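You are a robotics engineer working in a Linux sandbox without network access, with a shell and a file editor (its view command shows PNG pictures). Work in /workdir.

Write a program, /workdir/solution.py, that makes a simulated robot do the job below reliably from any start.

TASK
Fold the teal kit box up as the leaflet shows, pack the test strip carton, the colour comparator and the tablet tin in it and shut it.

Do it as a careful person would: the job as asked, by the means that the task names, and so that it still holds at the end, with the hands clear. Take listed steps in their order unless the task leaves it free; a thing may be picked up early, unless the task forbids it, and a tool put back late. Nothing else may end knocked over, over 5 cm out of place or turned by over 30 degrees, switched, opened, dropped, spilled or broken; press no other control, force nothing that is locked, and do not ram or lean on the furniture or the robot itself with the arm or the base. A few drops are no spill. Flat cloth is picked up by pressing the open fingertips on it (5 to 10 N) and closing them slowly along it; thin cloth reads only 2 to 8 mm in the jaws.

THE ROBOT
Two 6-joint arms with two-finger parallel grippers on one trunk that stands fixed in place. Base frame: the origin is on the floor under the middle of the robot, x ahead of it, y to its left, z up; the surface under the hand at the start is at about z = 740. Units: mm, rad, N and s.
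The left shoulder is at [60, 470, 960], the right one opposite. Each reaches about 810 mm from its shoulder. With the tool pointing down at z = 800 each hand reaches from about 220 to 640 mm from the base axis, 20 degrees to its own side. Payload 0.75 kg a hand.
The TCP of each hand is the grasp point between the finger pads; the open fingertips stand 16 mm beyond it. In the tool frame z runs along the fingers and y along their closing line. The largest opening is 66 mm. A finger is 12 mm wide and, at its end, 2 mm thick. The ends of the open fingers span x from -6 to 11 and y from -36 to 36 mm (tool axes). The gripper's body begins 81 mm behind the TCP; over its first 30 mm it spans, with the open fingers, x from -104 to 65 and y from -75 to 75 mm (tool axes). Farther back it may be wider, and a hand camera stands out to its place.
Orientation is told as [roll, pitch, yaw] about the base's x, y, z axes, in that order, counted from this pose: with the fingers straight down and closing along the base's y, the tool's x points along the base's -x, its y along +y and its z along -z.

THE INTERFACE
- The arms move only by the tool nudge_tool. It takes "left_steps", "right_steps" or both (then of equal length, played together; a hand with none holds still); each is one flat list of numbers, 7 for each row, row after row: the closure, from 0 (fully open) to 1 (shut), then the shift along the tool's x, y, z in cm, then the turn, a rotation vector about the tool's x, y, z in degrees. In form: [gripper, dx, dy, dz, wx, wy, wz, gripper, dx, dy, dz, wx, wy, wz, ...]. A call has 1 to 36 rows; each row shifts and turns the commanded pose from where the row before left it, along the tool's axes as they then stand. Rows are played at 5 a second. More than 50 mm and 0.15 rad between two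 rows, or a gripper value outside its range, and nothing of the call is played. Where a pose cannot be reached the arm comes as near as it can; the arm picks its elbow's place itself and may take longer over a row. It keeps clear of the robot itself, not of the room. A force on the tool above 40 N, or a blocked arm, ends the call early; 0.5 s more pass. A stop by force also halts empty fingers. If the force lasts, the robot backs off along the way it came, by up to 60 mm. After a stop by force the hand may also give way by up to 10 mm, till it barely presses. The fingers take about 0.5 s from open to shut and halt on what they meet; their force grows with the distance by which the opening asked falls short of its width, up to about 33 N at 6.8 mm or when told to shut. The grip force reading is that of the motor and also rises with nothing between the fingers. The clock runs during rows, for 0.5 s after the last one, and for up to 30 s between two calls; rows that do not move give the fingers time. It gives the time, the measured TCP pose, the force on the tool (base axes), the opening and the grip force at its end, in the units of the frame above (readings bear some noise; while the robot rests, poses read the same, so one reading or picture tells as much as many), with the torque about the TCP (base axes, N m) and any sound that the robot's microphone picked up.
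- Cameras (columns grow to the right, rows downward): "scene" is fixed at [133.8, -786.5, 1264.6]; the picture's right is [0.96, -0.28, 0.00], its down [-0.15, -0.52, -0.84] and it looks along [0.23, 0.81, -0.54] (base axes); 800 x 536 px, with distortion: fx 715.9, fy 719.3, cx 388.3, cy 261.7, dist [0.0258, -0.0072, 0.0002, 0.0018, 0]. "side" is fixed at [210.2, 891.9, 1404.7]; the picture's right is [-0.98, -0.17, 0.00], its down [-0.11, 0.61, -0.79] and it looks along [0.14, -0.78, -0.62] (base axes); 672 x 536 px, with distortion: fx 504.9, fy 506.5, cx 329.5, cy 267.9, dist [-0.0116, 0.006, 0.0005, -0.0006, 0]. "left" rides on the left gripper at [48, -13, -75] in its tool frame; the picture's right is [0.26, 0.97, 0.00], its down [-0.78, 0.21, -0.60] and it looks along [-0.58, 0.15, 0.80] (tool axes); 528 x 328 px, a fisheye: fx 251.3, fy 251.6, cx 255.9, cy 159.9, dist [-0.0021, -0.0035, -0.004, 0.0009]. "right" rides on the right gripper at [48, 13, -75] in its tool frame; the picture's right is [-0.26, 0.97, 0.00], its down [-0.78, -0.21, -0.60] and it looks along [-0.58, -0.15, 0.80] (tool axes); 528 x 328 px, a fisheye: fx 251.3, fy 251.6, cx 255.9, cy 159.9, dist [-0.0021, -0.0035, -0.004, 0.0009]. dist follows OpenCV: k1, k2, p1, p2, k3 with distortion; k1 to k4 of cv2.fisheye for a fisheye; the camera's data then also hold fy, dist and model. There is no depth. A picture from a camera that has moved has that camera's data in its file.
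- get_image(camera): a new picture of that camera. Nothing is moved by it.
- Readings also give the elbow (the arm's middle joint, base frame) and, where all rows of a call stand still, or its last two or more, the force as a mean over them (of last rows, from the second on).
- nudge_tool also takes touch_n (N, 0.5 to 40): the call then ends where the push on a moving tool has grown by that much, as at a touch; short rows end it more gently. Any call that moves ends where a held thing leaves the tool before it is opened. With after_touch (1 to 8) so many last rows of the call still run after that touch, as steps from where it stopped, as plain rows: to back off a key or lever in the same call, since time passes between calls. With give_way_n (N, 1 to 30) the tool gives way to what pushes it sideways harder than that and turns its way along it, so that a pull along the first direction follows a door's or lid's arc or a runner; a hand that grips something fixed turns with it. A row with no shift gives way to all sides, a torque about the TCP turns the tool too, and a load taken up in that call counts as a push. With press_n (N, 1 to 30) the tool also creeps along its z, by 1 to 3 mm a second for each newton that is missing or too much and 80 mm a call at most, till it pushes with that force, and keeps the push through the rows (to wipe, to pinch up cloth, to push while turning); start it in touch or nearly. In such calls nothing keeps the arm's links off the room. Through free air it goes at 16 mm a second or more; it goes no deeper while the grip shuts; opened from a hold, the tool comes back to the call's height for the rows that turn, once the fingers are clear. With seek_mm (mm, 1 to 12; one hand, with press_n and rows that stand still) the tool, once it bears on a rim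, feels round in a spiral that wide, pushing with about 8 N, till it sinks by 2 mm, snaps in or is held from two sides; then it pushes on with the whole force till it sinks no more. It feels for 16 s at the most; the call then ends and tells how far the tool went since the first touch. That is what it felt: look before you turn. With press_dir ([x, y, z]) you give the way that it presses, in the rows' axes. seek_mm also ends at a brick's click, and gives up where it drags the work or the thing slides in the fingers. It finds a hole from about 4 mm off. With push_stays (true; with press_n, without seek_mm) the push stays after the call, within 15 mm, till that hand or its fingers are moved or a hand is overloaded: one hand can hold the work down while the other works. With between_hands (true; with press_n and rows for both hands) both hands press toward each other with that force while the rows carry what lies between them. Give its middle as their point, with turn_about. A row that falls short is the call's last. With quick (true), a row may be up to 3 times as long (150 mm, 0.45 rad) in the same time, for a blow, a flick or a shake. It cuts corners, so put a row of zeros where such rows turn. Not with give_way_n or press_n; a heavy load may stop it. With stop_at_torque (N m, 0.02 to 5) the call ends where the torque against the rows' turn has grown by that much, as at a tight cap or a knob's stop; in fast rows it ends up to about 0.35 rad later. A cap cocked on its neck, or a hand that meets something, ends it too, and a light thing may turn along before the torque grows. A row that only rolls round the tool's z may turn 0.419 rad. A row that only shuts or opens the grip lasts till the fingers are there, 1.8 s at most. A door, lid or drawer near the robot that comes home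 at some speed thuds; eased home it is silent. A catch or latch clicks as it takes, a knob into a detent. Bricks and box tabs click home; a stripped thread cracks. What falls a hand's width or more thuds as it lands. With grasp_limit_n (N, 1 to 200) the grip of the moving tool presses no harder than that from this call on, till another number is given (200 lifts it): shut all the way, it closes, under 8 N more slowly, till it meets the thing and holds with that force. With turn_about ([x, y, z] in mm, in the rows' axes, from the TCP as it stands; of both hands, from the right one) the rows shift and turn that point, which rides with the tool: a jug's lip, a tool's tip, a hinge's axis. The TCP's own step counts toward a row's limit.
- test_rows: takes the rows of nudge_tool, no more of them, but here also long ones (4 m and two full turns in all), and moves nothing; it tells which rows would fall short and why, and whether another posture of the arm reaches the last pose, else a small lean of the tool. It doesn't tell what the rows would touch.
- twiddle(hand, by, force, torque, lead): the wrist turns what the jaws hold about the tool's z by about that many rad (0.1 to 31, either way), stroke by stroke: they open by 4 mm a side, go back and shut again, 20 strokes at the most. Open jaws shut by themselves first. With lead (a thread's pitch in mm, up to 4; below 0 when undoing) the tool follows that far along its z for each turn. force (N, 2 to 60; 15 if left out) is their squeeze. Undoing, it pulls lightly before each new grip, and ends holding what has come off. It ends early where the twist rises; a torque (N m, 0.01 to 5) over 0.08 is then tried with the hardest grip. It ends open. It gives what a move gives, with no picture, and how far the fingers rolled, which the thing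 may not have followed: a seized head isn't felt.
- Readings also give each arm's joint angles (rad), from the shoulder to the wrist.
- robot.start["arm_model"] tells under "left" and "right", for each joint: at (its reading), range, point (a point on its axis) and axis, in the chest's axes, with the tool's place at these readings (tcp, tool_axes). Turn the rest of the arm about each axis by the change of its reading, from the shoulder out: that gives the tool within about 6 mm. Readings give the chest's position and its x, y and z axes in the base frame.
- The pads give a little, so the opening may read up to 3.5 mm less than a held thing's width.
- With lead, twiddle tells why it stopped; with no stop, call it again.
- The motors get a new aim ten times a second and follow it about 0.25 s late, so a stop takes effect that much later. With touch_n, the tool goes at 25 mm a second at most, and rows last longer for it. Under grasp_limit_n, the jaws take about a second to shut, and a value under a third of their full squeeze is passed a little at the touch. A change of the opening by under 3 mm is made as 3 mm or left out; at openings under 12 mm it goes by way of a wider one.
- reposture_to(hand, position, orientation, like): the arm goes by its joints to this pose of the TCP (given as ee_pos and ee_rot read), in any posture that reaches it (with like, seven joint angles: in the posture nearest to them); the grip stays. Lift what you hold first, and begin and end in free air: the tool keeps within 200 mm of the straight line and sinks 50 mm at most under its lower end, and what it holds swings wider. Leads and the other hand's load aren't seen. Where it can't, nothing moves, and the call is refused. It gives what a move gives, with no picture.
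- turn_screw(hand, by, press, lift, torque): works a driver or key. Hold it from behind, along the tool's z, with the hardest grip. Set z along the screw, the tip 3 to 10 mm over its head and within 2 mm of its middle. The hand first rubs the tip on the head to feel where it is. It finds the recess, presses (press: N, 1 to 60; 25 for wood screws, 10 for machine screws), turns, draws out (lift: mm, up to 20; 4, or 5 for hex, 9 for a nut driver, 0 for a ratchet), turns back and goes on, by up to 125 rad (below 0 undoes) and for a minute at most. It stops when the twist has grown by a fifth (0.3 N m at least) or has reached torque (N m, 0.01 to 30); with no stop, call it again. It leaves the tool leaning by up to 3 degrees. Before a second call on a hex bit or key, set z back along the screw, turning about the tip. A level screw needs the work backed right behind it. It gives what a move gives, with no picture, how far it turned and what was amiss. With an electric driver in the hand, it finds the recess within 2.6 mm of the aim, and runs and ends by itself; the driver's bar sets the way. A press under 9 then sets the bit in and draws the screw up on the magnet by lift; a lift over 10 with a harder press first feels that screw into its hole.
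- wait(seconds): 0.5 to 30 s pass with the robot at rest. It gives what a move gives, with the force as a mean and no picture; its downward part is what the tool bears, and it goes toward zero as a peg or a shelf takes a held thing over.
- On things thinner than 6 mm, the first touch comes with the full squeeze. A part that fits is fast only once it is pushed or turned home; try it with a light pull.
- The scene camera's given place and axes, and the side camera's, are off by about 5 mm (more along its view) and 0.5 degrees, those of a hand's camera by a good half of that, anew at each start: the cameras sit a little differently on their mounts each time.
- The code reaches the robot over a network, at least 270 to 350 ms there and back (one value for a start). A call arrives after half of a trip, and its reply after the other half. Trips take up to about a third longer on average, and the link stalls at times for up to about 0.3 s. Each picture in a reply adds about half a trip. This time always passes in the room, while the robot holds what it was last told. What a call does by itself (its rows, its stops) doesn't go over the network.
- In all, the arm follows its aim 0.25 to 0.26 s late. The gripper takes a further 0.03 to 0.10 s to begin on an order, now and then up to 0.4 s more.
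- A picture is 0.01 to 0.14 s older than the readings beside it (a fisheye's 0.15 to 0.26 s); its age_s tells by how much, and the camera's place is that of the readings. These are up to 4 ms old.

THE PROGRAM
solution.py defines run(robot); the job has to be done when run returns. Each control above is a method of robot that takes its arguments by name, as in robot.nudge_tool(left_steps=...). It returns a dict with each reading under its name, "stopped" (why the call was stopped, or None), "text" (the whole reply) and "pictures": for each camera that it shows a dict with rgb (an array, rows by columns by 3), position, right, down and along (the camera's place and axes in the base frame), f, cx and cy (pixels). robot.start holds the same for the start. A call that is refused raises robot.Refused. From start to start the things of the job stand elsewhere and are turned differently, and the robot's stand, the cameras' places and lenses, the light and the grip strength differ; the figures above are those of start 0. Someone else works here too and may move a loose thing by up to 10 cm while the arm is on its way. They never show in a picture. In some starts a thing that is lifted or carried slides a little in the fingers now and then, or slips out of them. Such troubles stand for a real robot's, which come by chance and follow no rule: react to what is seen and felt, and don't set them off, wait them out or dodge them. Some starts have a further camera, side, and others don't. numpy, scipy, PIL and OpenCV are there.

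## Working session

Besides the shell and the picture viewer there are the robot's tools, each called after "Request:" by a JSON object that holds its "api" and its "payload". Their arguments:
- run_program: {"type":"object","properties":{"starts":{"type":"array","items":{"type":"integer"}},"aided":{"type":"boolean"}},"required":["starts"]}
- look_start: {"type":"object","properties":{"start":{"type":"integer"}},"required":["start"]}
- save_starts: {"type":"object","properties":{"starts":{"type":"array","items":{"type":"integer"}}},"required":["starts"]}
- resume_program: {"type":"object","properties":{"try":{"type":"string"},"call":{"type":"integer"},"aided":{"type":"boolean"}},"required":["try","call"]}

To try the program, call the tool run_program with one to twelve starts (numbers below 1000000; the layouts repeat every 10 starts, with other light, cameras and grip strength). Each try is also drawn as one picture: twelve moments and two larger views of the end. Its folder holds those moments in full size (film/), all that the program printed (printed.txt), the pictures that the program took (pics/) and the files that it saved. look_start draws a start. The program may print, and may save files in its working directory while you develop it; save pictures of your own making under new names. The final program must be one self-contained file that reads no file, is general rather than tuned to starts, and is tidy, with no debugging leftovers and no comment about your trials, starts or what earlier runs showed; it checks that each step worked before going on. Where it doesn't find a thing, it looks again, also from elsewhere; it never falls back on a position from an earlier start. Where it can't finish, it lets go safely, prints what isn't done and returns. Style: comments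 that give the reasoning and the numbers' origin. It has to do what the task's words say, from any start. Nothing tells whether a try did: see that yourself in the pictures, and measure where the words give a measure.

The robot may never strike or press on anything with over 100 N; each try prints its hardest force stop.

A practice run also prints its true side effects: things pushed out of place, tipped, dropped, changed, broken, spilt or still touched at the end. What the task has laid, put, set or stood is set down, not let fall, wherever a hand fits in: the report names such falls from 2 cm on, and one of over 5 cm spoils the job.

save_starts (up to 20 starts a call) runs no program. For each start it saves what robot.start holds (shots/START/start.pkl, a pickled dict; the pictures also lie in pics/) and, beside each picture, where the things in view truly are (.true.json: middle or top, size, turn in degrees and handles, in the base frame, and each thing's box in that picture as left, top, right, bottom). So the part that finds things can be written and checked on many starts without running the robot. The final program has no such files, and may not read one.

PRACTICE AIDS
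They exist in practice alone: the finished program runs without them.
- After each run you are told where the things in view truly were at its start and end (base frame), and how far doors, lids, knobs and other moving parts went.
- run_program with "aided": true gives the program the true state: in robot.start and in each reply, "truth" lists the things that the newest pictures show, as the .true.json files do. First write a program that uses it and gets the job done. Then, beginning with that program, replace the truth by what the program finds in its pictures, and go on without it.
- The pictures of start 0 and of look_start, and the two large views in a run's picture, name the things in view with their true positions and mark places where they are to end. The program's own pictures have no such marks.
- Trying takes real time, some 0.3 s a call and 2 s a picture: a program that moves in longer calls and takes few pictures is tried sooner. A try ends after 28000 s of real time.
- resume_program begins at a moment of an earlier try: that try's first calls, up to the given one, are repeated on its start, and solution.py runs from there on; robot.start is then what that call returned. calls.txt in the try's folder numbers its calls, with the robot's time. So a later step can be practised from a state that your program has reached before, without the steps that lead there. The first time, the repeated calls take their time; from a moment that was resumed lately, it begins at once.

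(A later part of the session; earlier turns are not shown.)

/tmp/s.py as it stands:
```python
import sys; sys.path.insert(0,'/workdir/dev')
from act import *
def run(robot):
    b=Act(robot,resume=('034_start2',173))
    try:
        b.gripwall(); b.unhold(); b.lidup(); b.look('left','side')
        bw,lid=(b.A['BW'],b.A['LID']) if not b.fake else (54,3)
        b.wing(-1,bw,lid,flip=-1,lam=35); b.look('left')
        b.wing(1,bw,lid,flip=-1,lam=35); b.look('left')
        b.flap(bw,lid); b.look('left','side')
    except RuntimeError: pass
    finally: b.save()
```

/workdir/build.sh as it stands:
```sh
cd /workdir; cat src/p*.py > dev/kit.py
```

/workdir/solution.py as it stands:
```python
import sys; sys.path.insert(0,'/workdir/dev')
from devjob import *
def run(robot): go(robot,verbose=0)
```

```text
truly, at the end (base frame, mm): teal kit box middle [365.0, 0.0, 741.0], turned -5.0 degrees; test strip carton middle [400.0, -29.0, 753.0], turned 175.0 degrees; teal kit box inside top [366.0, 2.0, 743.0], turned -5.0 degrees; colour comparator middle [405.0, 31.0, 754.0], turned -5.0 degrees; tablet tin middle [311.0, 3.0, 753.0], turned 3.0 degrees; teal kit box wall top middle [358.0, -78.0, 795.0], turned to 89.7 degrees (shut 90.0, open 0.0); teal kit box lid flap middle [359.0, -70.0, 773.0], turned to 87.6 degrees (shut 90.0, open 0.0); teal kit box front wall middle [358.0, -81.0, 768.0], turned to 89.5 degrees (shut 90.0, open 0.0); teal kit box inner wall middle [359.0, -74.0, 768.0], turned to 89.6 degrees (shut 90.0, open 0.0); teal kit box right front ear middle [431.0, -84.0, 768.0], turned to 89.6 degrees (shut 90.0, open 0.0); teal kit box left front ear middle [286.0, -71.0, 768.0], turned to 89.6 degrees (shut 90.0, open 0.0); teal kit box lid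 middle [366.0, 8.0, 795.0], turned to 92.0 degrees (shut 90.0, open 0.0); teal kit box right lid wing middle [463.0, -5.0, 775.0], turned to 88.1 degrees (shut 90.0, open 0.0); teal kit box right side middle [467.0, -9.0, 768.0], turned to 89.3 degrees (shut 90.0, open 0.0); teal kit box left lid wing middle [269.0, 13.0, 775.0], turned to 88.6 degrees (shut 90.0, open 0.0); teal kit box left side middle [264.0, 9.0, 768.0], turned to 89.3 degrees (shut 90.0, open 0.0)
truly, parts that move: teal kit box back wall turns from 90 (shut) to 0 (open) degrees: -0 at the start, -0 to 90.5 on the way, 87.6 at the end; teal kit box lid turns from 90 (shut) to 0 (open) degrees: -0 at the start, -6.3 to 92 on the way, 92 at the end; teal kit box left front ear turns from 90 (shut) to 0 (open) degrees: -0 at the start, -1.8 to 146.7 on the way, 89.6 at the end; teal kit box left back ear turns from 90 (shut) to 0 (open) degrees: 0 at the start, -1.7 to 149.3 on the way, 89.4 at the end; teal kit box left lid wing turns from 90 (shut) to 0 (open) degrees: 0 at the start, 0 to 150.2 on the way, 88.6 at the end; teal kit box left side turns from 90 (shut) to 0 (open) degrees: 0 at the start, 0 to 135.2 on the way, 89.3 at the end; teal kit box lid flap turns from 90 (shut) to 0 (open) degrees: 0 at the start, -23.8 to 105.6 on the way, 87.6 at the end; teal kit box front wall turns from 90 (shut) to 0 (open) degrees: -0 at the start, -0 to 90.5 on the way, 89.5 at the end

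start 56: the program ran to its end; ended at 1619 s after 608 calls; force stops 0; side effects: none; picture: runs/075_start56/film.png
truly, at the start (base frame, mm): teal kit box middle [410.0, 38.0, 741.0], turned 9.0 degrees; test strip carton middle [412.0, -226.0, 750.0], turned -16.0 degrees; teal kit box inside top [409.0, 40.0, 743.0], turned 9.0 degrees; colour comparator middle [421.0, 496.0, 751.0], turned -142.0 degrees; tablet tin middle [292.0, -171.0, 750.0], turned -179.0 degrees; teal kit box left back ear middle [267.0, 125.0, 741.0], turned to 0.0 degrees (shut 90.0, open 0.0); teal kit box back wall middle [393.0, 145.0, 741.0], turned to -0.0 degrees (shut 90.0, open 0.0); teal kit box left lid wing middle [261.0, 232.0, 741.0], turned to 0.0 degrees (shut 90.0, open 0.0); teal kit box lid middle [377.0, 247.0, 741.0], turned to 0.0 degrees (shut 90.0, open 0.0); teal kit box left front ear middle [300.0, -88.0, 741.0], turned to -0.0 degrees (shut 90.0, open 0.0); teal kit box left side middle [283.0, 19.0, 741.0], turned to 0.0 degrees (shut 90.0, open 0.0); teal kit box wall top middle [431.0, -98.0, 741.0], turned to -0.0 degrees (shut 90.0, open 0.0); teal kit box inner wall middle [435.0, -127.0, 741.0], turned to -0.0 degrees (shut 90.0, open 0.0); teal kit box front wall middle [426.0, -69.0, 741.0], turned to -0.0 degrees (shut 90.0, open 0.0); teal kit box right back ear middle [520.0, 164.0, 741.0], turned to 0.0 degrees (shut 90.0, open 0.0); teal kit box lid flap middle [362.0, 344.0, 741.0], turned to 0.0 degrees (shut 90.0, open 0.0)
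truly, at the end (base frame, mm): teal kit box middle [367.0, -7.0, 741.0], turned -6.0 degrees; test strip carton middle [403.0, -36.0, 753.0], turned -6.0 degrees; teal kit box inside top [368.0, -5.0, 743.0], turned -6.0 degrees; colour comparator middle [409.0, 20.0, 754.0], turned 174.0 degrees; tablet tin middle [316.0, 1.0, 753.0], turned -177.0 degrees; teal kit box wall top middle [359.0, -85.0, 795.0], turned to 90.2 degrees (shut 90.0, open 0.0); teal kit box lid flap middle [360.0, -77.0, 773.0], turned to 86.3 degrees (shut 90.0, open 0.0); teal kit box front wall middle [359.0, -88.0, 768.0], turned to 89.5 degrees (shut 90.0, open 0.0); teal kit box inner wall middle [360.0, -82.0, 768.0], turned to 90.3 degrees (shut 90.0, open 0.0); teal kit box right front ear middle [431.0, -92.0, 768.0], turned to 89.6 degrees (shut 90.0, open 0.0); teal kit box left front ear middle [287.0, -77.0, 768.0], turned to 89.6 degrees (shut 90.0, open 0.0); teal kit box lid middle [368.0, 0.0, 795.0], turned to 92.2 degrees (shut 90.0, open 0.0); teal kit box right lid wing middle [465.0, -13.0, 774.0], turned to 87.9 degrees (shut 90.0, open 0.0); teal kit box right side middle [469.0, -17.0, 768.0], turned to 89.3 degrees (shut 90.0, open 0.0); teal kit box left lid wing middle [271.0, 7.0, 774.0], turned to 87.9 degrees (shut 90.0, open 0.0); teal kit box left side middle [266.0, 4.0, 768.0], turned to 89.3 degrees (shut 90.0, open 0.0)
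truly, parts that move: teal kit box left back ear turns from 90 (shut) to 0 (open) degrees: 0 at the start, -2.7 to 146.5 on the way, 89.4 at the end; teal kit box back wall turns from 90 (shut) to 0 (open) degrees: -0 at the start, -0.4 to 90.5 on the way, 87.6 at the end; teal kit box left lid wing turns from 90 (shut) to 0 (open) degrees: 0 at the start, 0 to 146.8 on the way, 87.9 at the end; teal kit box lid turns from 90 (shut) to 0 (open) degrees: 0 at the start, -7.8 to 92.2 on the way, 92.2 at the end; teal kit box left front ear turns from 90 (shut) to 0 (open) degrees: -0 at the start, -2.7 to 147.9 on the way, 89.6 at the end; teal kit box left side turns from 90 (shut) to 0 (open) degrees: 0 at the start, 0 to 135.8 on the way, 89.3 at the end; teal kit box wall top turns from 90 (shut) to 0 (open) degrees: -0 at the start, -0 to 101.9 on the way, 90.2 at the end; teal kit box inner wall turns from 90 (shut) to 0 (open) degrees: -0 at the start, -0 to 109.9 on the way, 90.3 at the end

start 57: the program ran to its end; ended at 1658 s after 608 calls; force stops 0; side effects: none; picture: runs/075_start57/film.png
truly, at the start (base frame, mm): teal kit box middle [390.0, -102.0, 741.0], turned -8.0 degrees; test strip carton middle [604.0, -270.0, 750.0], turned 143.0 degrees; teal kit box inside top [390.0, -100.0, 743.0], turned -8.0 degrees; colour comparator middle [507.0, 349.0, 751.0], turned -95.0 degrees; tablet tin middle [379.0, -441.0, 750.0], turned -24.0 degrees; teal kit box left lid wing middle [304.0, 127.0, 741.0], turned to 0.0 degrees (shut 90.0, open 0.0); teal kit box left back ear middle [278.0, 23.0, 741.0], turned to 0.0 degrees (shut 90.0, open 0.0); teal kit box lid middle [420.0, 107.0, 741.0], turned to 0.0 degrees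 (shut 90.0, open 0.0); teal kit box back wall middle [405.0, 5.0, 741.0], turned to -0.0 degrees (shut 90.0, open 0.0); teal kit box lid flap middle [434.0, 205.0, 741.0], turned to 0.0 degrees (shut 90.0, open 0.0); teal kit box left side middle [263.0, -84.0, 741.0], turned to 0.0 degrees (shut 90.0, open 0.0); teal kit box inner wall middle [366.0, -268.0, 741.0], turned to -0.0 degrees (shut 90.0, open 0.0); teal kit box right front ear middle [501.0, -227.0, 741.0], turned to -0.0 degrees (shut 90.0, open 0.0); teal kit box wall top middle [370.0, -239.0, 741.0], turned to -0.0 degrees (shut 90.0, open 0.0); teal kit box right lid wing middle [537.0, 94.0, 741.0], turned to 0.0 degrees (shut 90.0, open 0.0); teal kit box right back ear middle [532.0, -14.0, 741.0], turned to 0.0 degrees (shut 90.0, open 0.0)
truly, at the end (base frame, mm): teal kit box middle [359.0, -4.0, 741.0], turned -6.0 degrees; test strip carton middle [393.0, -32.0, 753.0], turned 174.0 degrees; teal kit box inside top [359.0, -2.0, 743.0], turned -6.0 degrees; colour comparator middle [395.0, 29.0, 754.0], turned -6.0 degrees; tablet tin middle [306.0, 0.0, 753.0], turned -22.0 degrees; teal kit box wall top middle [351.0, -82.0, 794.0], turned to 90.6 degrees (shut 90.0, open 0.0); teal kit box lid flap middle [352.0, -74.0, 773.0], turned to 86.4 degrees (shut 90.0, open 0.0); teal kit box front wall middle [351.0, -85.0, 768.0], turned to 89.5 degrees (shut 90.0, open 0.0); teal kit box inner wall middle [351.0, -79.0, 768.0], turned to 89.8 degrees (shut 90.0, open 0.0); teal kit box left front ear middle [279.0, -74.0, 768.0], turned to 89.6 degrees (shut 90.0, open 0.0); teal kit box lid middle [360.0, 3.0, 795.0], turned to 92.0 degrees (shut 90.0, open 0.0); teal kit box right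 lid wing middle [457.0, -10.0, 775.0], turned to 87.9 degrees (shut 90.0, open 0.0); teal kit box right side middle [460.0, -14.0, 768.0], turned to 89.3 degrees (shut 90.0, open 0.0); teal kit box left lid wing middle [262.0, 10.0, 775.0], turned to 87.9 degrees (shut 90.0, open 0.0); teal kit box left side middle [258.0, 7.0, 768.0], turned to 89.3 degrees (shut 90.0, open 0.0); teal kit box back wall middle [367.0, 79.0, 768.0], turned to 87.6 degrees (shut 90.0, open 0.0)
truly, parts that move: teal kit box left lid wing turns from 90 (shut) to 0 (open) degrees: 0 at the start, -0.4 to 145.9 on the way, 87.9 at the end; teal kit box left back ear turns from 90 (shut) to 0 (open) degrees: 0 at the start, -2.8 to 146.4 on the way, 89.4 at the end; teal kit box lid turns from 90 (shut) to 0 (open) degrees: 0 at the start, -10.2 to 92 on the way, 92 at the end; teal kit box back wall turns from 90 (shut) to 0 (open) degrees: -0 at the start, -1.5 to 90.5 on the way, 87.6 at the end; teal kit box lid flap turns from 90 (shut) to 0 (open) degrees: 0 at the start, -22.8 to 113.6 on the way, 86.4 at the end; teal kit box left side turns from 90 (shut) to 0 (open) degrees: 0 at the start, -0.1 to 135.9 on the way, 89.3 at the end; teal kit box inner wall turns from 90 (shut) to 0 (open) degrees: -0 at the start, -0 to 110 on the way, 89.8 at the end; teal kit box right front ear turns from 90 (shut) to 0 (open) degrees: -0 at the start, -1 to 149 on the way, 89.6 at the end

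start 59: the program ran to its end; ended at 1542 s after 576 calls; force stops 0; side effects: none; picture: runs/075_start59/film.png
truly, at the start (base frame, mm): teal kit box middle [438.0, -37.0, 741.0], turned -7.0 degrees; test strip carton middle [481.0, -373.0, 750.0], turned 58.0 degrees; teal kit box inside top [439.0, -35.0, 743.0], turned -7.0 degrees; colour comparator middle [329.0, 403.0, 751.0], turned -85.0 degrees; tablet tin middle [360.0, -394.0, 750.0], turned -110.0 degrees; teal kit box left back ear middle [326.0, 86.0, 741.0], turned to 0.0 degrees (shut 90.0, open 0.0); teal kit box left side middle [311.0, -20.0, 741.0], turned to 0.0 degrees (shut 90.0, open 0.0); teal kit box inner wall middle [417.0, -203.0, 741.0], turned to -0.0 degrees (shut 90.0, open 0.0); teal kit box left lid wing middle [350.0, 191.0, 741.0], turned to 0.0 degrees (shut 90.0, open 0.0); teal kit box wall top middle [420.0, -174.0, 741.0], turned to -0.0 degrees (shut 90.0, open 0.0); teal kit box left front ear middle [298.0, -127.0, 741.0], turned to -0.0 degrees (shut 90.0, open 0.0); teal kit box front wall middle [424.0, -144.0, 741.0], turned to -0.0 degrees (shut 90.0, open 0.0); teal kit box back wall middle [453.0, 70.0, 741.0], turned to -0.0 degrees (shut 90.0, open 0.0); teal kit box lid middle [466.0, 172.0, 741.0], turned to 0.0 degrees (shut 90.0, open 0.0); teal kit box right front ear middle [551.0, -160.0, 741.0], turned to -0.0 degrees (shut 90.0, open 0.0); teal kit box lid flap middle [479.0, 270.0, 741.0], turned to 0.0 degrees (shut 90.0, open 0.0)
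truly, at the end (base frame, mm): teal kit box middle [365.0, -2.0, 741.0], turned -6.0 degrees; test strip carton middle [396.0, -30.0, 753.0], turned -5.0 degrees; teal kit box inside top [365.0, 0.0, 743.0], turned -6.0 degrees; colour comparator middle [403.0, 27.0, 754.0], turned -6.0 degrees; tablet tin middle [311.0, 4.0, 753.0], turned -107.0 degrees; teal kit box wall top middle [357.0, -80.0, 794.0], turned to 90.9 degrees (shut 90.0, open 0.0); teal kit box lid flap middle [358.0, -72.0, 773.0], turned to 86.3 degrees (shut 90.0, open 0.0); teal kit box front wall middle [357.0, -83.0, 768.0], turned to 89.5 degrees (shut 90.0, open 0.0); teal kit box inner wall middle [357.0, -77.0, 768.0], turned to 89.6 degrees (shut 90.0, open 0.0); teal kit box right front ear middle [429.0, -87.0, 768.0], turned to 89.6 degrees (shut 90.0, open 0.0); teal kit box left front ear middle [285.0, -73.0, 768.0], turned to 89.6 degrees (shut 90.0, open 0.0); teal kit box lid middle [366.0, 5.0, 795.0], turned to 92.1 degrees (shut 90.0, open 0.0); teal kit box right lid wing middle [462.0, -8.0, 774.0], turned to 88.3 degrees (shut 90.0, open 0.0); teal kit box right side middle [466.0, -12.0, 768.0], turned to 89.3 degrees (shut 90.0, open 0.0); teal kit box left lid wing middle [268.0, 12.0, 774.0], turned to 88.3 degrees (shut 90.0, open 0.0); teal kit box left side middle [264.0, 8.0, 768.0], turned to 89.3 degrees (shut 90.0, open 0.0)
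truly, parts that move: teal kit box left back ear turns from 90 (shut) to 0 (open) degrees: 0 at the start, -1.6 to 145.8 on the way, 89.4 at the end; teal kit box left side turns from 90 (shut) to 0 (open) degrees: 0 at the start, 0 to 135.1 on the way, 89.3 at the end; teal kit box inner wall turns from 90 (shut) to 0 (open) degrees: -0 at the start, -0 to 109.5 on the way, 89.6 at the end; teal kit box left lid wing turns from 90 (shut) to 0 (open) degrees: 0 at the start, 0 to 149.4 on the way, 88.3 at the end; teal kit box wall top turns from 90 (shut) to 0 (open) degrees: -0 at the start, -0 to 105 on the way, 90.9 at the end; teal kit box left front ear turns from 90 (shut) to 0 (open) degrees: -0 at the start, -1.6 to 149.1 on the way, 89.6 at the end; teal kit box front wall turns from 90 (shut) to 0 (open) degrees: -0 at the start, -0.1 to 90 on the way, 89.5 at the end; teal kit box back wall turns from 90 (shut) to 0 (open) degrees: -0 at the start, -0.2 to 90.5 on the way, 87.6 at the end

start 50: the program ran to its end; ended at 1591 s after 565 calls; force stops 0; side effects: none; picture: runs/075_start50/film.png
truly, at the start (base frame, mm): teal kit box middle [334.0, 2.0, 741.0], turned -17.0 degrees; test strip carton middle [312.0, -346.0, 750.0], turned 74.0 degrees; teal kit box inside top [334.0, 4.0, 743.0], turned -17.0 degrees; colour comparator middle [425.0, 517.0, 751.0], turned 155.0 degrees; tablet tin middle [423.0, -353.0, 750.0], turned -89.0 degrees; teal kit box back wall middle [365.0, 106.0, 741.0], turned to -0.0 degrees (shut 90.0, open 0.0); teal kit box lid middle [395.0, 204.0, 741.0], turned to 0.0 degrees (shut 90.0, open 0.0); teal kit box right back ear middle [487.0, 68.0, 741.0], turned to 0.0 degrees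 (shut 90.0, open 0.0); teal kit box right lid wing middle [509.0, 173.0, 741.0], turned to 0.0 degrees (shut 90.0, open 0.0); teal kit box left back ear middle [243.0, 143.0, 741.0], turned to 0.0 degrees (shut 90.0, open 0.0); teal kit box left lid wing middle [284.0, 242.0, 741.0], turned to 0.0 degrees (shut 90.0, open 0.0); teal kit box lid flap middle [424.0, 299.0, 741.0], turned to 0.0 degrees (shut 90.0, open 0.0); teal kit box right side middle [456.0, -35.0, 741.0], turned to 0.0 degrees (shut 90.0, open 0.0); teal kit box left side middle [211.0, 40.0, 741.0], turned to 0.0 degrees (shut 90.0, open 0.0); teal kit box inner wall middle [284.0, -158.0, 741.0], turned to -0.0 degrees (shut 90.0, open 0.0); teal kit box front wall middle [302.0, -101.0, 741.0], turned to -0.0 degrees (shut 90.0, open 0.0)
truly, at the end (base frame, mm): teal kit box middle [360.0, -8.0, 741.0], turned -7.0 degrees; test strip carton middle [392.0, -38.0, 753.0], turned -7.0 degrees; teal kit box inside top [361.0, -6.0, 743.0], turned -7.0 degrees; colour comparator middle [399.0, 20.0, 754.0], turned 173.0 degrees; tablet tin middle [310.0, -2.0, 753.0], turned -88.0 degrees; teal kit box wall top middle [351.0, -86.0, 795.0], turned to 89.4 degrees (shut 90.0, open 0.0); teal kit box front wall middle [351.0, -89.0, 768.0], turned to 89.5 degrees (shut 90.0, open 0.0); teal kit box lid flap middle [352.0, -78.0, 771.0], turned to 85.7 degrees (shut 90.0, open 0.0); teal kit box inner wall middle [351.0, -83.0, 768.0], turned to 91.0 degrees (shut 90.0, open 0.0); teal kit box right front ear middle [423.0, -95.0, 768.0], turned to 89.6 degrees (shut 90.0, open 0.0); teal kit box left front ear middle [279.0, -77.0, 768.0], turned to 89.6 degrees (shut 90.0, open 0.0); teal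 kit box lid middle [361.0, -1.0, 794.0], turned to 92.8 degrees (shut 90.0, open 0.0); teal kit box right lid wing middle [458.0, -16.0, 773.0], turned to 88.0 degrees (shut 90.0, open 0.0); teal kit box right side middle [461.0, -20.0, 768.0], turned to 89.4 degrees (shut 90.0, open 0.0); teal kit box left lid wing middle [264.0, 7.0, 773.0], turned to 88.0 degrees (shut 90.0, open 0.0); teal kit box left side middle [259.0, 4.0, 768.0], turned to 89.4 degrees (shut 90.0, open 0.0)
truly, parts that move: teal kit box back wall turns from 90 (shut) to 0 (open) degrees: -0 at the start, -0.1 to 90.5 on the way, 87.6 at the end; teal kit box lid turns from 90 (shut) to 0 (open) degrees: 0 at the start, -6.9 to 92.8 on the way, 92.8 at the end; teal kit box right back ear turns from 90 (shut) to 0 (open) degrees: 0 at the start, -0.5 to 149.6 on the way, 89.5 at the end; teal kit box right lid wing turns from 90 (shut) to 0 (open) degrees: 0 at the start, 0 to 145.4 on the way, 88 at the end; teal kit box left back ear turns from 90 (shut) to 0 (open) degrees: 0 at the start, -4.1 to 147.1 on the way, 89.5 at the end; teal kit box left lid wing turns from 90 (shut) to 0 (open) degrees: 0 at the start, 0 to 145.5 on the way, 88 at the end; teal kit box lid flap turns from 90 (shut) to 0 (open) degrees: 0 at the start, -22.9 to 110.2 on the way, 85.7 at the end; teal kit box right side turns from 90 (shut) to 0 (open) degrees: 0 at the start, 0 to 134.4 on the way, 89.4 at the end
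```

```bash
cd /workdir; python3 s.py | cut -c1-330; grep -h "survey.*LID=[89][0-9]/" runs/075_*/log.txt | cut -c1-120
```

```text
== 075_start48 cal box 430,-89,-1 gauge [1.4 2.2 0. ] edge 252.0 | LS13 | LS80 | RS21 | RS79 
  270 survey 370,2,-6 err -1,-1,0 FW=7/0 WT=5/6 IW=9/17
  | FW36 WT4 IW13 | FW19 WT59 IW12 | LS89 RS89 FW90 WT80 IW99 | LS89 RS89 FW90 WT90 IW89 | BW39 | BW40 LW87 FL-10 | BW38 RW88 FL-11 | BW35 FL63 | BW35 | BW35 
  529 PLACED arator 4,0,0
  | BW35 
  591 survey 365,-10,-5 err 0,-1,1 BW=88/88 LID=89/95 LW=107/88 RW=105/88 FL=69/84
  | END LBE=90 LW=88 BW=88 LID=95 IW=91 WT=89 LFE=90 FW=90 LS=90 FL=84 RW=88 RFE=90 RS=90 RBE=90 clicks 2 | cpu hard {l:prise1006: 34} | cpu 55 calls 591
== 075_start50 cal box 337,6,-17 gauge [3.3 3.7 0.4] edge 188.0 | LS30 | LS81 | RS17 | RS79 | FW0 WT7 IW9 | FW35 WT6 IW8 | FW18 WT59 IW12 | LS89 RS89 FW90 WT81 IW98 | LS89 RS89 FW90 WT90 IW89 | BW39 | BW40 LW86 FL-10 | BW37 RW86 FL-10 | BW34 FL63 
  435 PLACED carton 0,-4,-1
  | BW34 | BW34 | BW34 
  565 survey 365,-5,-6 err 2,0,0 BW=89/88 LID=89/93 LW=80/88 RW=108/88 FL=70/86
  | END BW=88 LID=93 RBE=90 RW=88 LBE=90 LW=88 FL=86 RS=89 LS=89 IW=91 FW=90 RFE=90 WT=89 LFE=90 clicks 2 | cpu hard {l:prise1006: 32} | cpu 54 calls 565
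== 075_start51 cal box 407,-66,31 gauge [-2.5 -1.8 0.5] edge 248.0 | LS26 | LS80 | RS16 | RS79 | FW0 WT5 IW10 | FW36 WT5 IW9 | FW18 WT63 IW10 | LS89 RS89 FW90 WT81 IW98 | LS89 RS89 FW90 WT92 IW88 | BW38 | BW39 LW86 FL-9 | BW38 LW87 FL-10 
  RETRIED fold the near wing 2
  | BW36 RW87 FL-10 | BW34 FL59 | BW34 | BW34 | BW35 
  615 survey 365,-6,-5 err 1,0,-1 BW=100/88 LID=79/94 LW=81/88 RW=108/88 FL=85/84
  | END LFE=90 LS=90 FW=90 WT=91 IW=89 BW=88 LBE=90 LID=94 LW=88 RFE=90 FL=84 RW=88 RBE=90 RS=90 clicks 2 | cpu hard {l:prise1010: 33} | cpu 57 calls 615
== 075_start52 cal box 345,-7,4 gauge [-1. -0.7 -0.5] edge 202.0 | LS21 | LS81 | RS19 | RS79 
  254 survey 361,5,-7 err 0,0,0 RBE=105/89
  274 survey 363,7,-7 err 0,0,0 LBE=87/88 RBE=105/89
  291 survey 366,6,-7 err 0,0,1 RBE=105/88 FW=1/0 WT=5/5 IW=13/15
  311 survey 365,6,-7 err 0,0,1 RBE=105/88 FW=38/36 WT=2/5 IW=12/13
  328 survey 367,4,-7 err 0,0,1 RBE=105/88 FW=19/19 WT=64/59 IW=6/13
  364 survey 364,5,-7 err 0,1,1 LS=89/89 RS=89/89 RBE=105/88 FW=87/90 WT=78/80 IW=6/99
  382 survey 364,4,-7 err 0,0,1 LS=90/89 RS=90/89 RBE=105/88 FW=87/90 WT=77/90 IW=9/89
  400 survey 366,9,-7 err 0,0,0 RBE=105/89 BW=38/38 LID=-1/-0
  420 survey 370,11,-7 err 0,1,0 RBE=105/89 BW=42/39 LID=-8/-3 LW=85/88 FL=0/-9
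  441 survey 371,14,-7 err 0,0,0 RBE=105/88 BW=38/36 LID=-5/-2 RW=85/86 FL=0/-9
  461 survey 376,17,-7 err 0,-1,1 RBE=105/88 BW=34/35 LID=1/-0 FL=62/63
  487 survey 376,15,-7 err 1,-1,0 RBE=105/88 BW=34/35 LID=0/-0
  513 survey 376,15,-7 err 1,-1,0 RBE=105/88 BW=34/35 LID=0/-0
  528 survey 362,-5,-45 err 1,0,0 RBE=105/88
  548 PLACED arator 0,4,0
  555 survey 362,-5,-45 err 1,0,0 RBE=105/86 BW=34/35 LID=0/-1
  575 survey 365,1,-5 err 0,-1,0 RBE=105/86
  609 survey 367,-2,-5 err 1,0,0 RBE=105/90 BW=89/88 LID=88/92 LW=86/88 RW=110/88 FL=70/86
  | END LID=92 RW=88 BW=88 RBE=90 FL=86 LW=88 IW=90 WT=90 LBE=90 FW=90 RS=89 RFE=90 LFE=90 LS=89 clicks 2 | cpu hard {} | cpu 54 calls 609
== 075_start53 cal box 454,84,12 gauge [3.1 5. 0.9] edge 254.0 
  48 search [(carton, 8,7,0), (et tin, 4,5,0), (arator, -3,5,0)]
  RETRIED bring the box within reach 3
  | LS19 | LS79 | RS17 | RS79 | FW1 WT8 IW8 | FW37 WT6 IW6 | FW20 WT64 IW6 | LS89 RS89 FW90 WT81 IW98 | LS89 RS89 FW90 WT91 IW88 | BW39 | BW40 LW87 FL-10 | BW39 RW88 FL-11 | BW36 FL63 | BW36 | BW36 
  553 close arator -3,5,0
  | BW36 
  630 survey 367,0,-6 err 1,-1,-1 BW=87/88 LID=90/92 LW=108/88 RW=108/88 FL=67/87
  | END LBE=89 LS=89 BW=88 LW=88 LFE=90 LID=92 FW=90 RBE=89 FL=87 WT=91 IW=89 RS=89 RW=88 RFE=90 clicks 2 | cpu hard {} | cpu 57 calls 630
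== 075_start54 cal box 372,-29,-6 gauge [-3.6 -2. -0.1] edge 196.0 | LS20 | LS80 | RS19 | RS80 | FW1 WT14 IW5 | FW36 WT10 IW2 | FW22 WT62 IW5 | LS89 RS89 FW90 WT80 IW99 | LS89 RS89 FW90 WT90 IW89 | BW38 | BW39 LW87 FL-9 | BW37 RW87 FL-10 | BW35 FL63 | BW35 | BW35 | BW35 
  604 survey 368,-8,-6 err 1,2,-1 BW=92/88 LID=85/94 LW=83/88 RW=107/88 FL=76/85
  | END BW=88 LBE=90 LID=94 LS=90 LW=88 RBE=90 IW=89 RS=90 WT=90 RW=88 FW=90 RFE=90 FL=85 LFE=90 clicks 2 | cpu hard {} | cpu 55 calls 604
== 075_start55 cal box 431,1,22 gauge [ 2.5 -1.2 0.1] edge 254.0 
  52 close et tin -3,-2,0
  RETRIED bring the box within reach 4
  | LS23 | LS80 | RS20 | RS80 | FW1 WT12 IW1 | FW36 WT10 IW0 | FW21 WT63 IW1 | LS89 RS89 FW90 WT80 IW99 | LS89 RS89 FW90 WT91 IW89 | BW37 | BW38 LW89 FL-10 
  419 UNMOVED? 0.6
  | BW36 RW88 FL-10 | BW35 FL62 | BW35 | BW35 | BW35 
  604 survey 367,-1,-5 err 0,1,-1 BW=89/88 LID=89/92 LW=86/89 RW=180/88 FL=68/88
  | END BW=88 LID=92 LFE=90 LBE=89 LW=89 LS=89 FL=88 FW=90 WT=90 RW=88 RBE=89 IW=90 RS=89 RFE=90 clicks 2 | cpu hard {} | cpu 56 calls 604
== 075_start56 cal box 409,40,9 gauge [-1.2 2. 0.1] edge 200.0 | LS24 | LS80 | RS16 | RS80 | FW0 WT8 IW8 | FW35 WT8 IW8 | FW22 WT59 IW9 | LS89 RS89 FW90 WT81 IW98 | LS89 RS89 FW90 WT91 IW89 | BW38 | BW39 LW87 FL-9 | BW37 RW87 FL-9 | BW34 FL63 | BW34 | BW34 | BW34 
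  608 survey 368,-5,-6 err 2,0,0 BW=102/88 LID=78/92 LW=71/88 RW=114/88 FL=88/86
  | END LBE=89 BW=88 LW=88 LID=92 LFE=90 LS=89 WT=90 IW=90 FW=90 RBE=89 FL=86 RW=88 RS=89 RFE=90 clicks 2 | cpu hard {} | cpu 56 calls 608
== 075_start57 cal box 398,-101,-8 gauge [ 8.3 1. -0.1] edge 210.0 | LS26 | LS80 | RS19 | RS80 | FW0 WT3 IW14 | FW35 WT4 IW13 | FW19 WT62 IW14 | LS89 RS89 FW90 WT81 IW98 | LS89 RS89 FW90 WT91 IW88 | BW38 
  418 survey 376,0,-7 err 1,1,0 BW=43/39 LID=-9/-2 LW=85/87 FL=0/-10
  439 survey 376,3,-7 err 0,1,0 BW=41/37 LID=-9/-2 RW=88/87 FL=0/-10
  | BW34 FL62 | BW34 | BW34 | BW35 
  608 survey 367,-3,-6 err 0,0,0 BW=88/88 LID=90/92 LW=83/88 RW=110/88 FL=68/86
  | END LW=88 LBE=89 LID=92 BW=88 FL=86 LS=89 IW=90 RFE=90 WT=91 RW=88 RBE=89 FW=90 LFE=90 RS=89 clicks 2 | cpu hard {} | cpu 55 calls 608
== 075_start59 cal box 437,-41,-8 gauge [-0.7 -3.7 -1.1] edge 248.0 
  47 search [(carton, -6,-5,0), (et tin, -8,0,0), (arator, 2,-2,-1)]
  | LS21 | LS80 | RS16 | RS80 | FW0 WT10 IW10 | FW35 WT7 IW7 | FW19 WT61 IW9 | LS89 RS89 FW90 WT81 IW98 | LS89 RS89 FW90 WT90 IW89 | BW38 | BW39 LW89 FL-10 | BW35 RW88 FL-10 | BW33 FL62 
  431 close carton -6,-5,-1
  446 PLACED carton -1,-6,1
  | BW33 
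  458 close et tin -8,-3,0
  | BW33 | BW33 
  576 survey 365,-5,-7 err 0,1,1 BW=91/88 LID=87/92 LW=79/88 RW=111/88 FL=73/86
  | END LBE=89 LS=89 IW=90 LW=88 WT=91 LFE=90 FW=90 BW=88 LID=92 RFE=90 FL=86 RW=88 RS=89 RBE=89 clicks 2 | cpu hard {} | cpu 52 calls 576
591 survey 365,-10,-5 err 0,-1,1 BW=88/88 LID=89/95 LW=107/88 RW=105/88 FL=69/84
565 survey 365,-5,-6 err 2,0,0 BW=89/88 LID=89/93 LW=80/88 RW=108/88 FL=70/86
609 survey 367,-2,-5 err 1,0,0 RBE=105/90 BW=89/88 LID=88/92 LW=86/88 RW=110/88 FL=70/86
630 survey 367,0,-6 err 1,-1,-1 BW=87/88 LID=90/92 LW=108/88 RW=108/88 FL=67/87
604 survey 368,-8,-6 err 1,2,-1 BW=92/88 LID=85/94 LW=83/88 RW=107/88 FL=76/85
604 survey 367,-1,-5 err 0,1,-1 BW=89/88 LID=89/92 LW=86/89 RW=180/88 FL=68/88
608 survey 367,-3,-6 err 0,0,0 BW=88/88 LID=90/92 LW=83/88 RW=110/88 FL=68/86
576 survey 365,-5,-7 err 0,1,1 BW=91/88 LID=87/92 LW=79/88 RW=111/88 FL=73/86
```

```bash
cd /workdir && sh build.sh && cp dev/kit.py solution.py && cp solution.py keep/kit_1310.py && md5sum solution.py && wc -l solution.py && awk 'length>120' solution.py | wc -l; (python3 -m pyflakes solution.py 2>&1 | head -5); grep -n "open(\|truth\|pickle\|print(\|sys\.\|os\." solution.py; grep -c "stayed outside\|low behind\|stages\[done" solution.py
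```

```text
ecf90cb5760e3273def4d0462cf142cf  solution.py
1715 solution.py
0
python3.13: No module named pyflakes
1354:def footprint(name, pose):
1496:        corners = footprint(name, pose)
1514:        outline = self.in_box_frame(footprint(name, self.items[name]))[:, :2]
1519:        outline = self.in_box_frame(footprint(name, self.items[name]))[:, :2]
1665:        outline = self.in_box_frame(footprint(name, pose))[:, :2]
1714:            print(f"Not done: {', '.join(what for what, _ in stages[done:])} ({trouble}).")
3
```

Request:
{"api": "run_program", "payload": {"starts": [60,61,62,63,64,65,66,67,68,69]}}

```text
start 60: the program ran to its end; ended at 1738 s after 705 calls; force stops 0; side effects: none; picture: runs/076_start60/film.png
truly, at the start (base frame, mm): teal kit box middle [334.0, 2.0, 741.0], turned -17.0 degrees; test strip carton middle [312.0, -346.0, 750.0], turned 74.0 degrees; teal kit box inside top [334.0, 4.0, 743.0], turned -17.0 degrees; colour comparator middle [425.0, 517.0, 751.0], turned 155.0 degrees; tablet tin middle [423.0, -353.0, 750.0], turned -89.0 degrees; teal kit box back wall middle [365.0, 106.0, 741.0], turned to -0.0 degrees (shut 90.0, open 0.0); teal kit box left back ear middle [243.0, 143.0, 741.0], turned to 0.0 degrees (shut 90.0, open 0.0); teal kit box lid middle [395.0, 204.0, 741.0], turned to 0.0 degrees (shut 90.0, open 0.0); teal kit box left lid wing middle [284.0, 242.0, 741.0], turned to 0.0 degrees (shut 90.0, open 0.0); teal kit box left side middle [211.0, 40.0, 741.0], turned to 0.0 degrees (shut 90.0, open 0.0); teal kit box wall top middle [293.0, -130.0, 741.0], turned to -0.0 degrees (shut 90.0, open 0.0); teal kit box inner wall middle [284.0, -158.0, 741.0], turned to -0.0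 degrees (shut 90.0, open 0.0); teal kit box front wall middle [302.0, -101.0, 741.0], turned to -0.0 degrees (shut 90.0, open 0.0); teal kit box right back ear middle [487.0, 68.0, 741.0], turned to 0.0 degrees (shut 90.0, open 0.0); teal kit box right lid wing middle [509.0, 173.0, 741.0], turned to 0.0 degrees (shut 90.0, open 0.0); teal kit box right front ear middle [424.0, -138.0, 741.0], turned to -0.0 degrees (shut 90.0, open 0.0)
truly, at the end (base frame, mm): teal kit box middle [357.0, -9.0, 741.0], turned -45.0 degrees; test strip carton middle [367.0, -54.0, 753.0], turned -45.0 degrees; teal kit box inside top [359.0, -8.0, 743.0], turned -45.0 degrees; colour comparator middle [414.0, 595.0, 751.0], turned 152.0 degrees; tablet tin middle [320.0, 29.0, 753.0], turned -126.0 degrees; teal kit box left lid wing middle [414.0, 186.0, 836.0], turned to 88.1 degrees (shut 90.0, open 0.0); teal kit box lid flap middle [532.0, 165.0, 883.0], turned to 63.3 degrees (shut 90.0, open 0.0); teal kit box lid middle [490.0, 123.0, 817.0], turned to -0.5 degrees (shut 90.0, open 0.0); teal kit box wall top middle [302.0, -64.0, 795.0], turned to 88.9 degrees (shut 90.0, open 0.0); teal kit box right front ear middle [353.0, -116.0, 768.0], turned to 89.6 degrees (shut 90.0, open 0.0); teal kit box left back ear middle [363.0, 99.0, 768.0], turned to 85.9 degrees (shut 90.0, open 0.0); teal kit box right side middle [429.0, -81.0, 768.0], turned to 89.2 degrees (shut 90.0, open 0.0); teal kit box front wall middle [299.0, -67.0, 768.0], turned to 89.5 degrees (shut 90.0, open 0.0); teal kit box inner wall middle [304.0, -62.0, 769.0], turned to 90.3 degrees (shut 90.0, open 0.0); teal kit box left side middle [285.0, 63.0, 768.0], turned to 89.2 degrees (shut 90.0,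 open 0.0); teal kit box back wall middle [430.0, 64.0, 757.0], turned to 35.9 degrees (shut 90.0, open 0.0)
truly, parts that move: teal kit box back wall turns from 90 (shut) to 0 (open) degrees: -0 at the start, -0.2 to 89.4 on the way, 35.9 at the end; teal kit box left back ear turns from 90 (shut) to 0 (open) degrees: 0 at the start, -3 to 145.7 on the way, 85.9 at the end; teal kit box lid turns from 90 (shut) to 0 (open) degrees: 0 at the start, -8.4 to 10.9 on the way, -0.5 at the end; teal kit box left lid wing turns from 90 (shut) to 0 (open) degrees: 0 at the start, 0 to 148.5 on the way, 88.1 at the end; teal kit box left side turns from 90 (shut) to 0 (open) degrees: 0 at the start, 0 to 136 on the way, 89.2 at the end; teal kit box wall top turns from 90 (shut) to 0 (open) degrees: -0 at the start, -0 to 105.8 on the way, 88.9 at the end; teal kit box inner wall turns from 90 (shut) to 0 (open) degrees: -0 at the start, -0.8 to 109.7 on the way, 90.3 at the end; teal kit box front wall turns from 90 (shut) to 0 (open) degrees: -0 at the start, -0 to 90.5 on the way, 89.5 at the end
Not done: pack the items, shut the box (could not pack the colour comparator).

start 61: the program ran to its end; ended at 1800 s after 687 calls; force stops 0; side effects: none; picture: runs/076_start61/film.png
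truly, at the start (base frame, mm): teal kit box middle [410.0, -64.0, 741.0], turned 30.0 degrees; test strip carton middle [358.0, -438.0, 750.0], turned 83.0 degrees; teal kit box inside top [409.0, -62.0, 743.0], turned 30.0 degrees; colour comparator middle [447.0, 292.0, 751.0], turned -91.0 degrees; tablet tin middle [485.0, -324.0, 750.0], turned 111.0 degrees; teal kit box back wall middle [355.0, 30.0, 741.0], turned to -0.0 degrees (shut 90.0, open 0.0); teal kit box left front ear middle [354.0, -221.0, 741.0], turned to -0.0 degrees (shut 90.0, open 0.0); teal kit box lid middle [303.0, 119.0, 741.0], turned to -0.0 degrees (shut 90.0, open 0.0); teal kit box left back ear middle [245.0, -36.0, 741.0], turned to 0.0 degrees (shut 90.0, open 0.0); teal kit box right back ear middle [466.0, 94.0, 741.0], turned to 0.0 degrees (shut 90.0, open 0.0); teal kit box left lid wing middle [200.0, 62.0, 741.0], turned to 0.0 degrees (shut 90.0, open 0.0); teal kit box right lid wing middle [402.0, 181.0, 741.0], turned to 0.0 degrees (shut 90.0, open 0.0); teal kit box left side middle [299.0, -129.0, 741.0], turned to 0.0 degrees (shut 90.0, open 0.0); teal kit box right side middle [520.0, 1.0, 741.0], turned to 0.0 degrees (shut 90.0, open 0.0); teal kit box inner wall middle [495.0, -208.0, 741.0], turned to -0.0 degrees (shut 90.0, open 0.0); teal kit box wall top middle [480.0, -183.0, 741.0], turned to -0.0 degrees (shut 90.0, open 0.0)
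truly, at the end (base frame, mm): teal kit box middle [362.0, 3.0, 741.0], turned -7.0 degrees; test strip carton middle [395.0, -27.0, 753.0], turned -7.0 degrees; teal kit box inside top [363.0, 5.0, 743.0], turned -7.0 degrees; colour comparator middle [399.0, 34.0, 754.0], turned -7.0 degrees; tablet tin middle [311.0, 10.0, 753.0], turned 111.0 degrees; teal kit box wall top middle [352.0, -75.0, 795.0], turned to 90.0 degrees (shut 90.0, open 0.0); teal kit box lid flap middle [353.0, -67.0, 773.0], turned to 87.2 degrees (shut 90.0, open 0.0); teal kit box front wall middle [352.0, -78.0, 768.0], turned to 89.5 degrees (shut 90.0, open 0.0); teal kit box left front ear middle [281.0, -65.0, 768.0], turned to 89.6 degrees (shut 90.0, open 0.0); teal kit box lid middle [363.0, 10.0, 795.0], turned to 92.0 degrees (shut 90.0, open 0.0); teal kit box right lid wing middle [460.0, -6.0, 775.0], turned to 87.9 degrees (shut 90.0, open 0.0); teal kit box right side middle [463.0, -10.0, 768.0], turned to 89.3 degrees (shut 90.0, open 0.0); teal kit box left lid wing middle [266.0, 19.0, 775.0], turned to 87.9 degrees (shut 90.0, open 0.0); teal kit box left side middle [261.0, 16.0, 768.0], turned to 89.3 degrees (shut 90.0, open 0.0); teal kit box back wall middle [373.0, 85.0, 768.0], turned to 87.6 degrees (shut 90.0, open 0.0); teal kit box left back ear middle [300.0, 90.0, 768.0], turned to 89.4 degrees (shut 90.0, open 0.0)
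truly, parts that move: teal kit box back wall turns from 90 (shut) to 0 (open) degrees: -0 at the start, -0.4 to 90.5 on the way, 87.6 at the end; teal kit box left front ear turns from 90 (shut) to 0 (open) degrees: -0 at the start, -3.6 to 146.9 on the way, 89.6 at the end; teal kit box lid turns from 90 (shut) to 0 (open) degrees: -0 at the start, -6.6 to 92.1 on the way, 92 at the end; teal kit box left back ear turns from 90 (shut) to 0 (open) degrees: 0 at the start, -3.6 to 142.9 on the way, 89.4 at the end; teal kit box right back ear turns from 90 (shut) to 0 (open) degrees: 0 at the start, -0.3 to 148.7 on the way, 89.4 at the end; teal kit box left lid wing turns from 90 (shut) to 0 (open) degrees: 0 at the start, 0 to 145.8 on the way, 87.9 at the end; teal kit box right lid wing turns from 90 (shut) to 0 (open) degrees: 0 at the start, 0 to 148.2 on the way, 87.9 at the end; teal kit box left side turns from 90 (shut) to 0 (open) degrees: 0 at the start, 0 to 136.4 on the way, 89.3 at the end

start 62: the program ran to its end; ended at 1639 s after 621 calls; force stops 0; side effects: none; picture: runs/076_start62/film.png
truly, at the start (base frame, mm): teal kit box middle [346.0, -6.0, 741.0], turned 5.0 degrees; test strip carton middle [358.0, -247.0, 750.0], turned -178.0 degrees; teal kit box inside top [346.0, -4.0, 743.0], turned 5.0 degrees; colour comparator middle [433.0, 404.0, 751.0], turned 116.0 degrees; tablet tin middle [469.0, -274.0, 750.0], turned 74.0 degrees; teal kit box inner wall middle [360.0, -173.0, 741.0], turned to -0.0 degrees (shut 90.0, open 0.0); teal kit box wall top middle [358.0, -144.0, 741.0], turned to -0.0 degrees (shut 90.0, open 0.0); teal kit box front wall middle [355.0, -114.0, 741.0], turned to -0.0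 degrees (shut 90.0, open 0.0); teal kit box right front ear middle [483.0, -103.0, 741.0], turned to -0.0 degrees (shut 90.0, open 0.0); teal kit box left front ear middle [227.0, -124.0, 741.0], turned to -0.0 degrees (shut 90.0, open 0.0); teal kit box back wall middle [337.0, 102.0, 741.0], turned to -0.0 degrees (shut 90.0, open 0.0); teal kit box left back ear middle [209.0, 90.0, 741.0], turned to 0.0 degrees (shut 90.0, open 0.0); teal kit box left side middle [218.0, -17.0, 741.0], turned to 0.0 degrees (shut 90.0, open 0.0); teal kit box right side middle [474.0, 5.0, 741.0], turned to 0.0 degrees (shut 90.0, open 0.0); teal kit box lid middle [328.0, 204.0, 741.0], turned to 0.0 degrees (shut 90.0, open 0.0); teal kit box left lid wing middle [211.0, 198.0, 741.0], turned to 0.0 degrees (shut 90.0, open 0.0)
truly, at the end (base frame, mm): teal kit box middle [367.0, -4.0, 741.0], turned -5.0 degrees; test strip carton middle [403.0, -34.0, 753.0], turned 175.0 degrees; teal kit box inside top [368.0, -2.0, 743.0], turned -5.0 degrees; colour comparator middle [407.0, 25.0, 754.0], turned 174.0 degrees; tablet tin middle [317.0, -3.0, 753.0], turned 77.0 degrees; teal kit box wall top middle [361.0, -82.0, 795.0], turned to 88.7 degrees (shut 90.0, open 0.0); teal kit box lid flap middle [361.0, -74.0, 774.0], turned to 86.5 degrees (shut 90.0, open 0.0); teal kit box front wall middle [360.0, -85.0, 768.0], turned to 89.5 degrees (shut 90.0, open 0.0); teal kit box inner wall middle [361.0, -79.0, 769.0], turned to 91.8 degrees (shut 90.0, open 0.0); teal kit box right front ear middle [433.0, -88.0, 768.0], turned to 89.6 degrees (shut 90.0, open 0.0); teal kit box left front ear middle [288.0, -75.0, 768.0], turned to 89.6 degrees (shut 90.0, open 0.0);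 teal kit box lid middle [368.0, 3.0, 795.0], turned to 92.0 degrees (shut 90.0, open 0.0); teal kit box right lid wing middle [465.0, -9.0, 775.0], turned to 88.5 degrees (shut 90.0, open 0.0); teal kit box right side middle [469.0, -13.0, 768.0], turned to 89.3 degrees (shut 90.0, open 0.0); teal kit box left lid wing middle [271.0, 9.0, 775.0], turned to 88.5 degrees (shut 90.0, open 0.0); teal kit box left side middle [266.0, 5.0, 768.0], turned to 89.3 degrees (shut 90.0, open 0.0)
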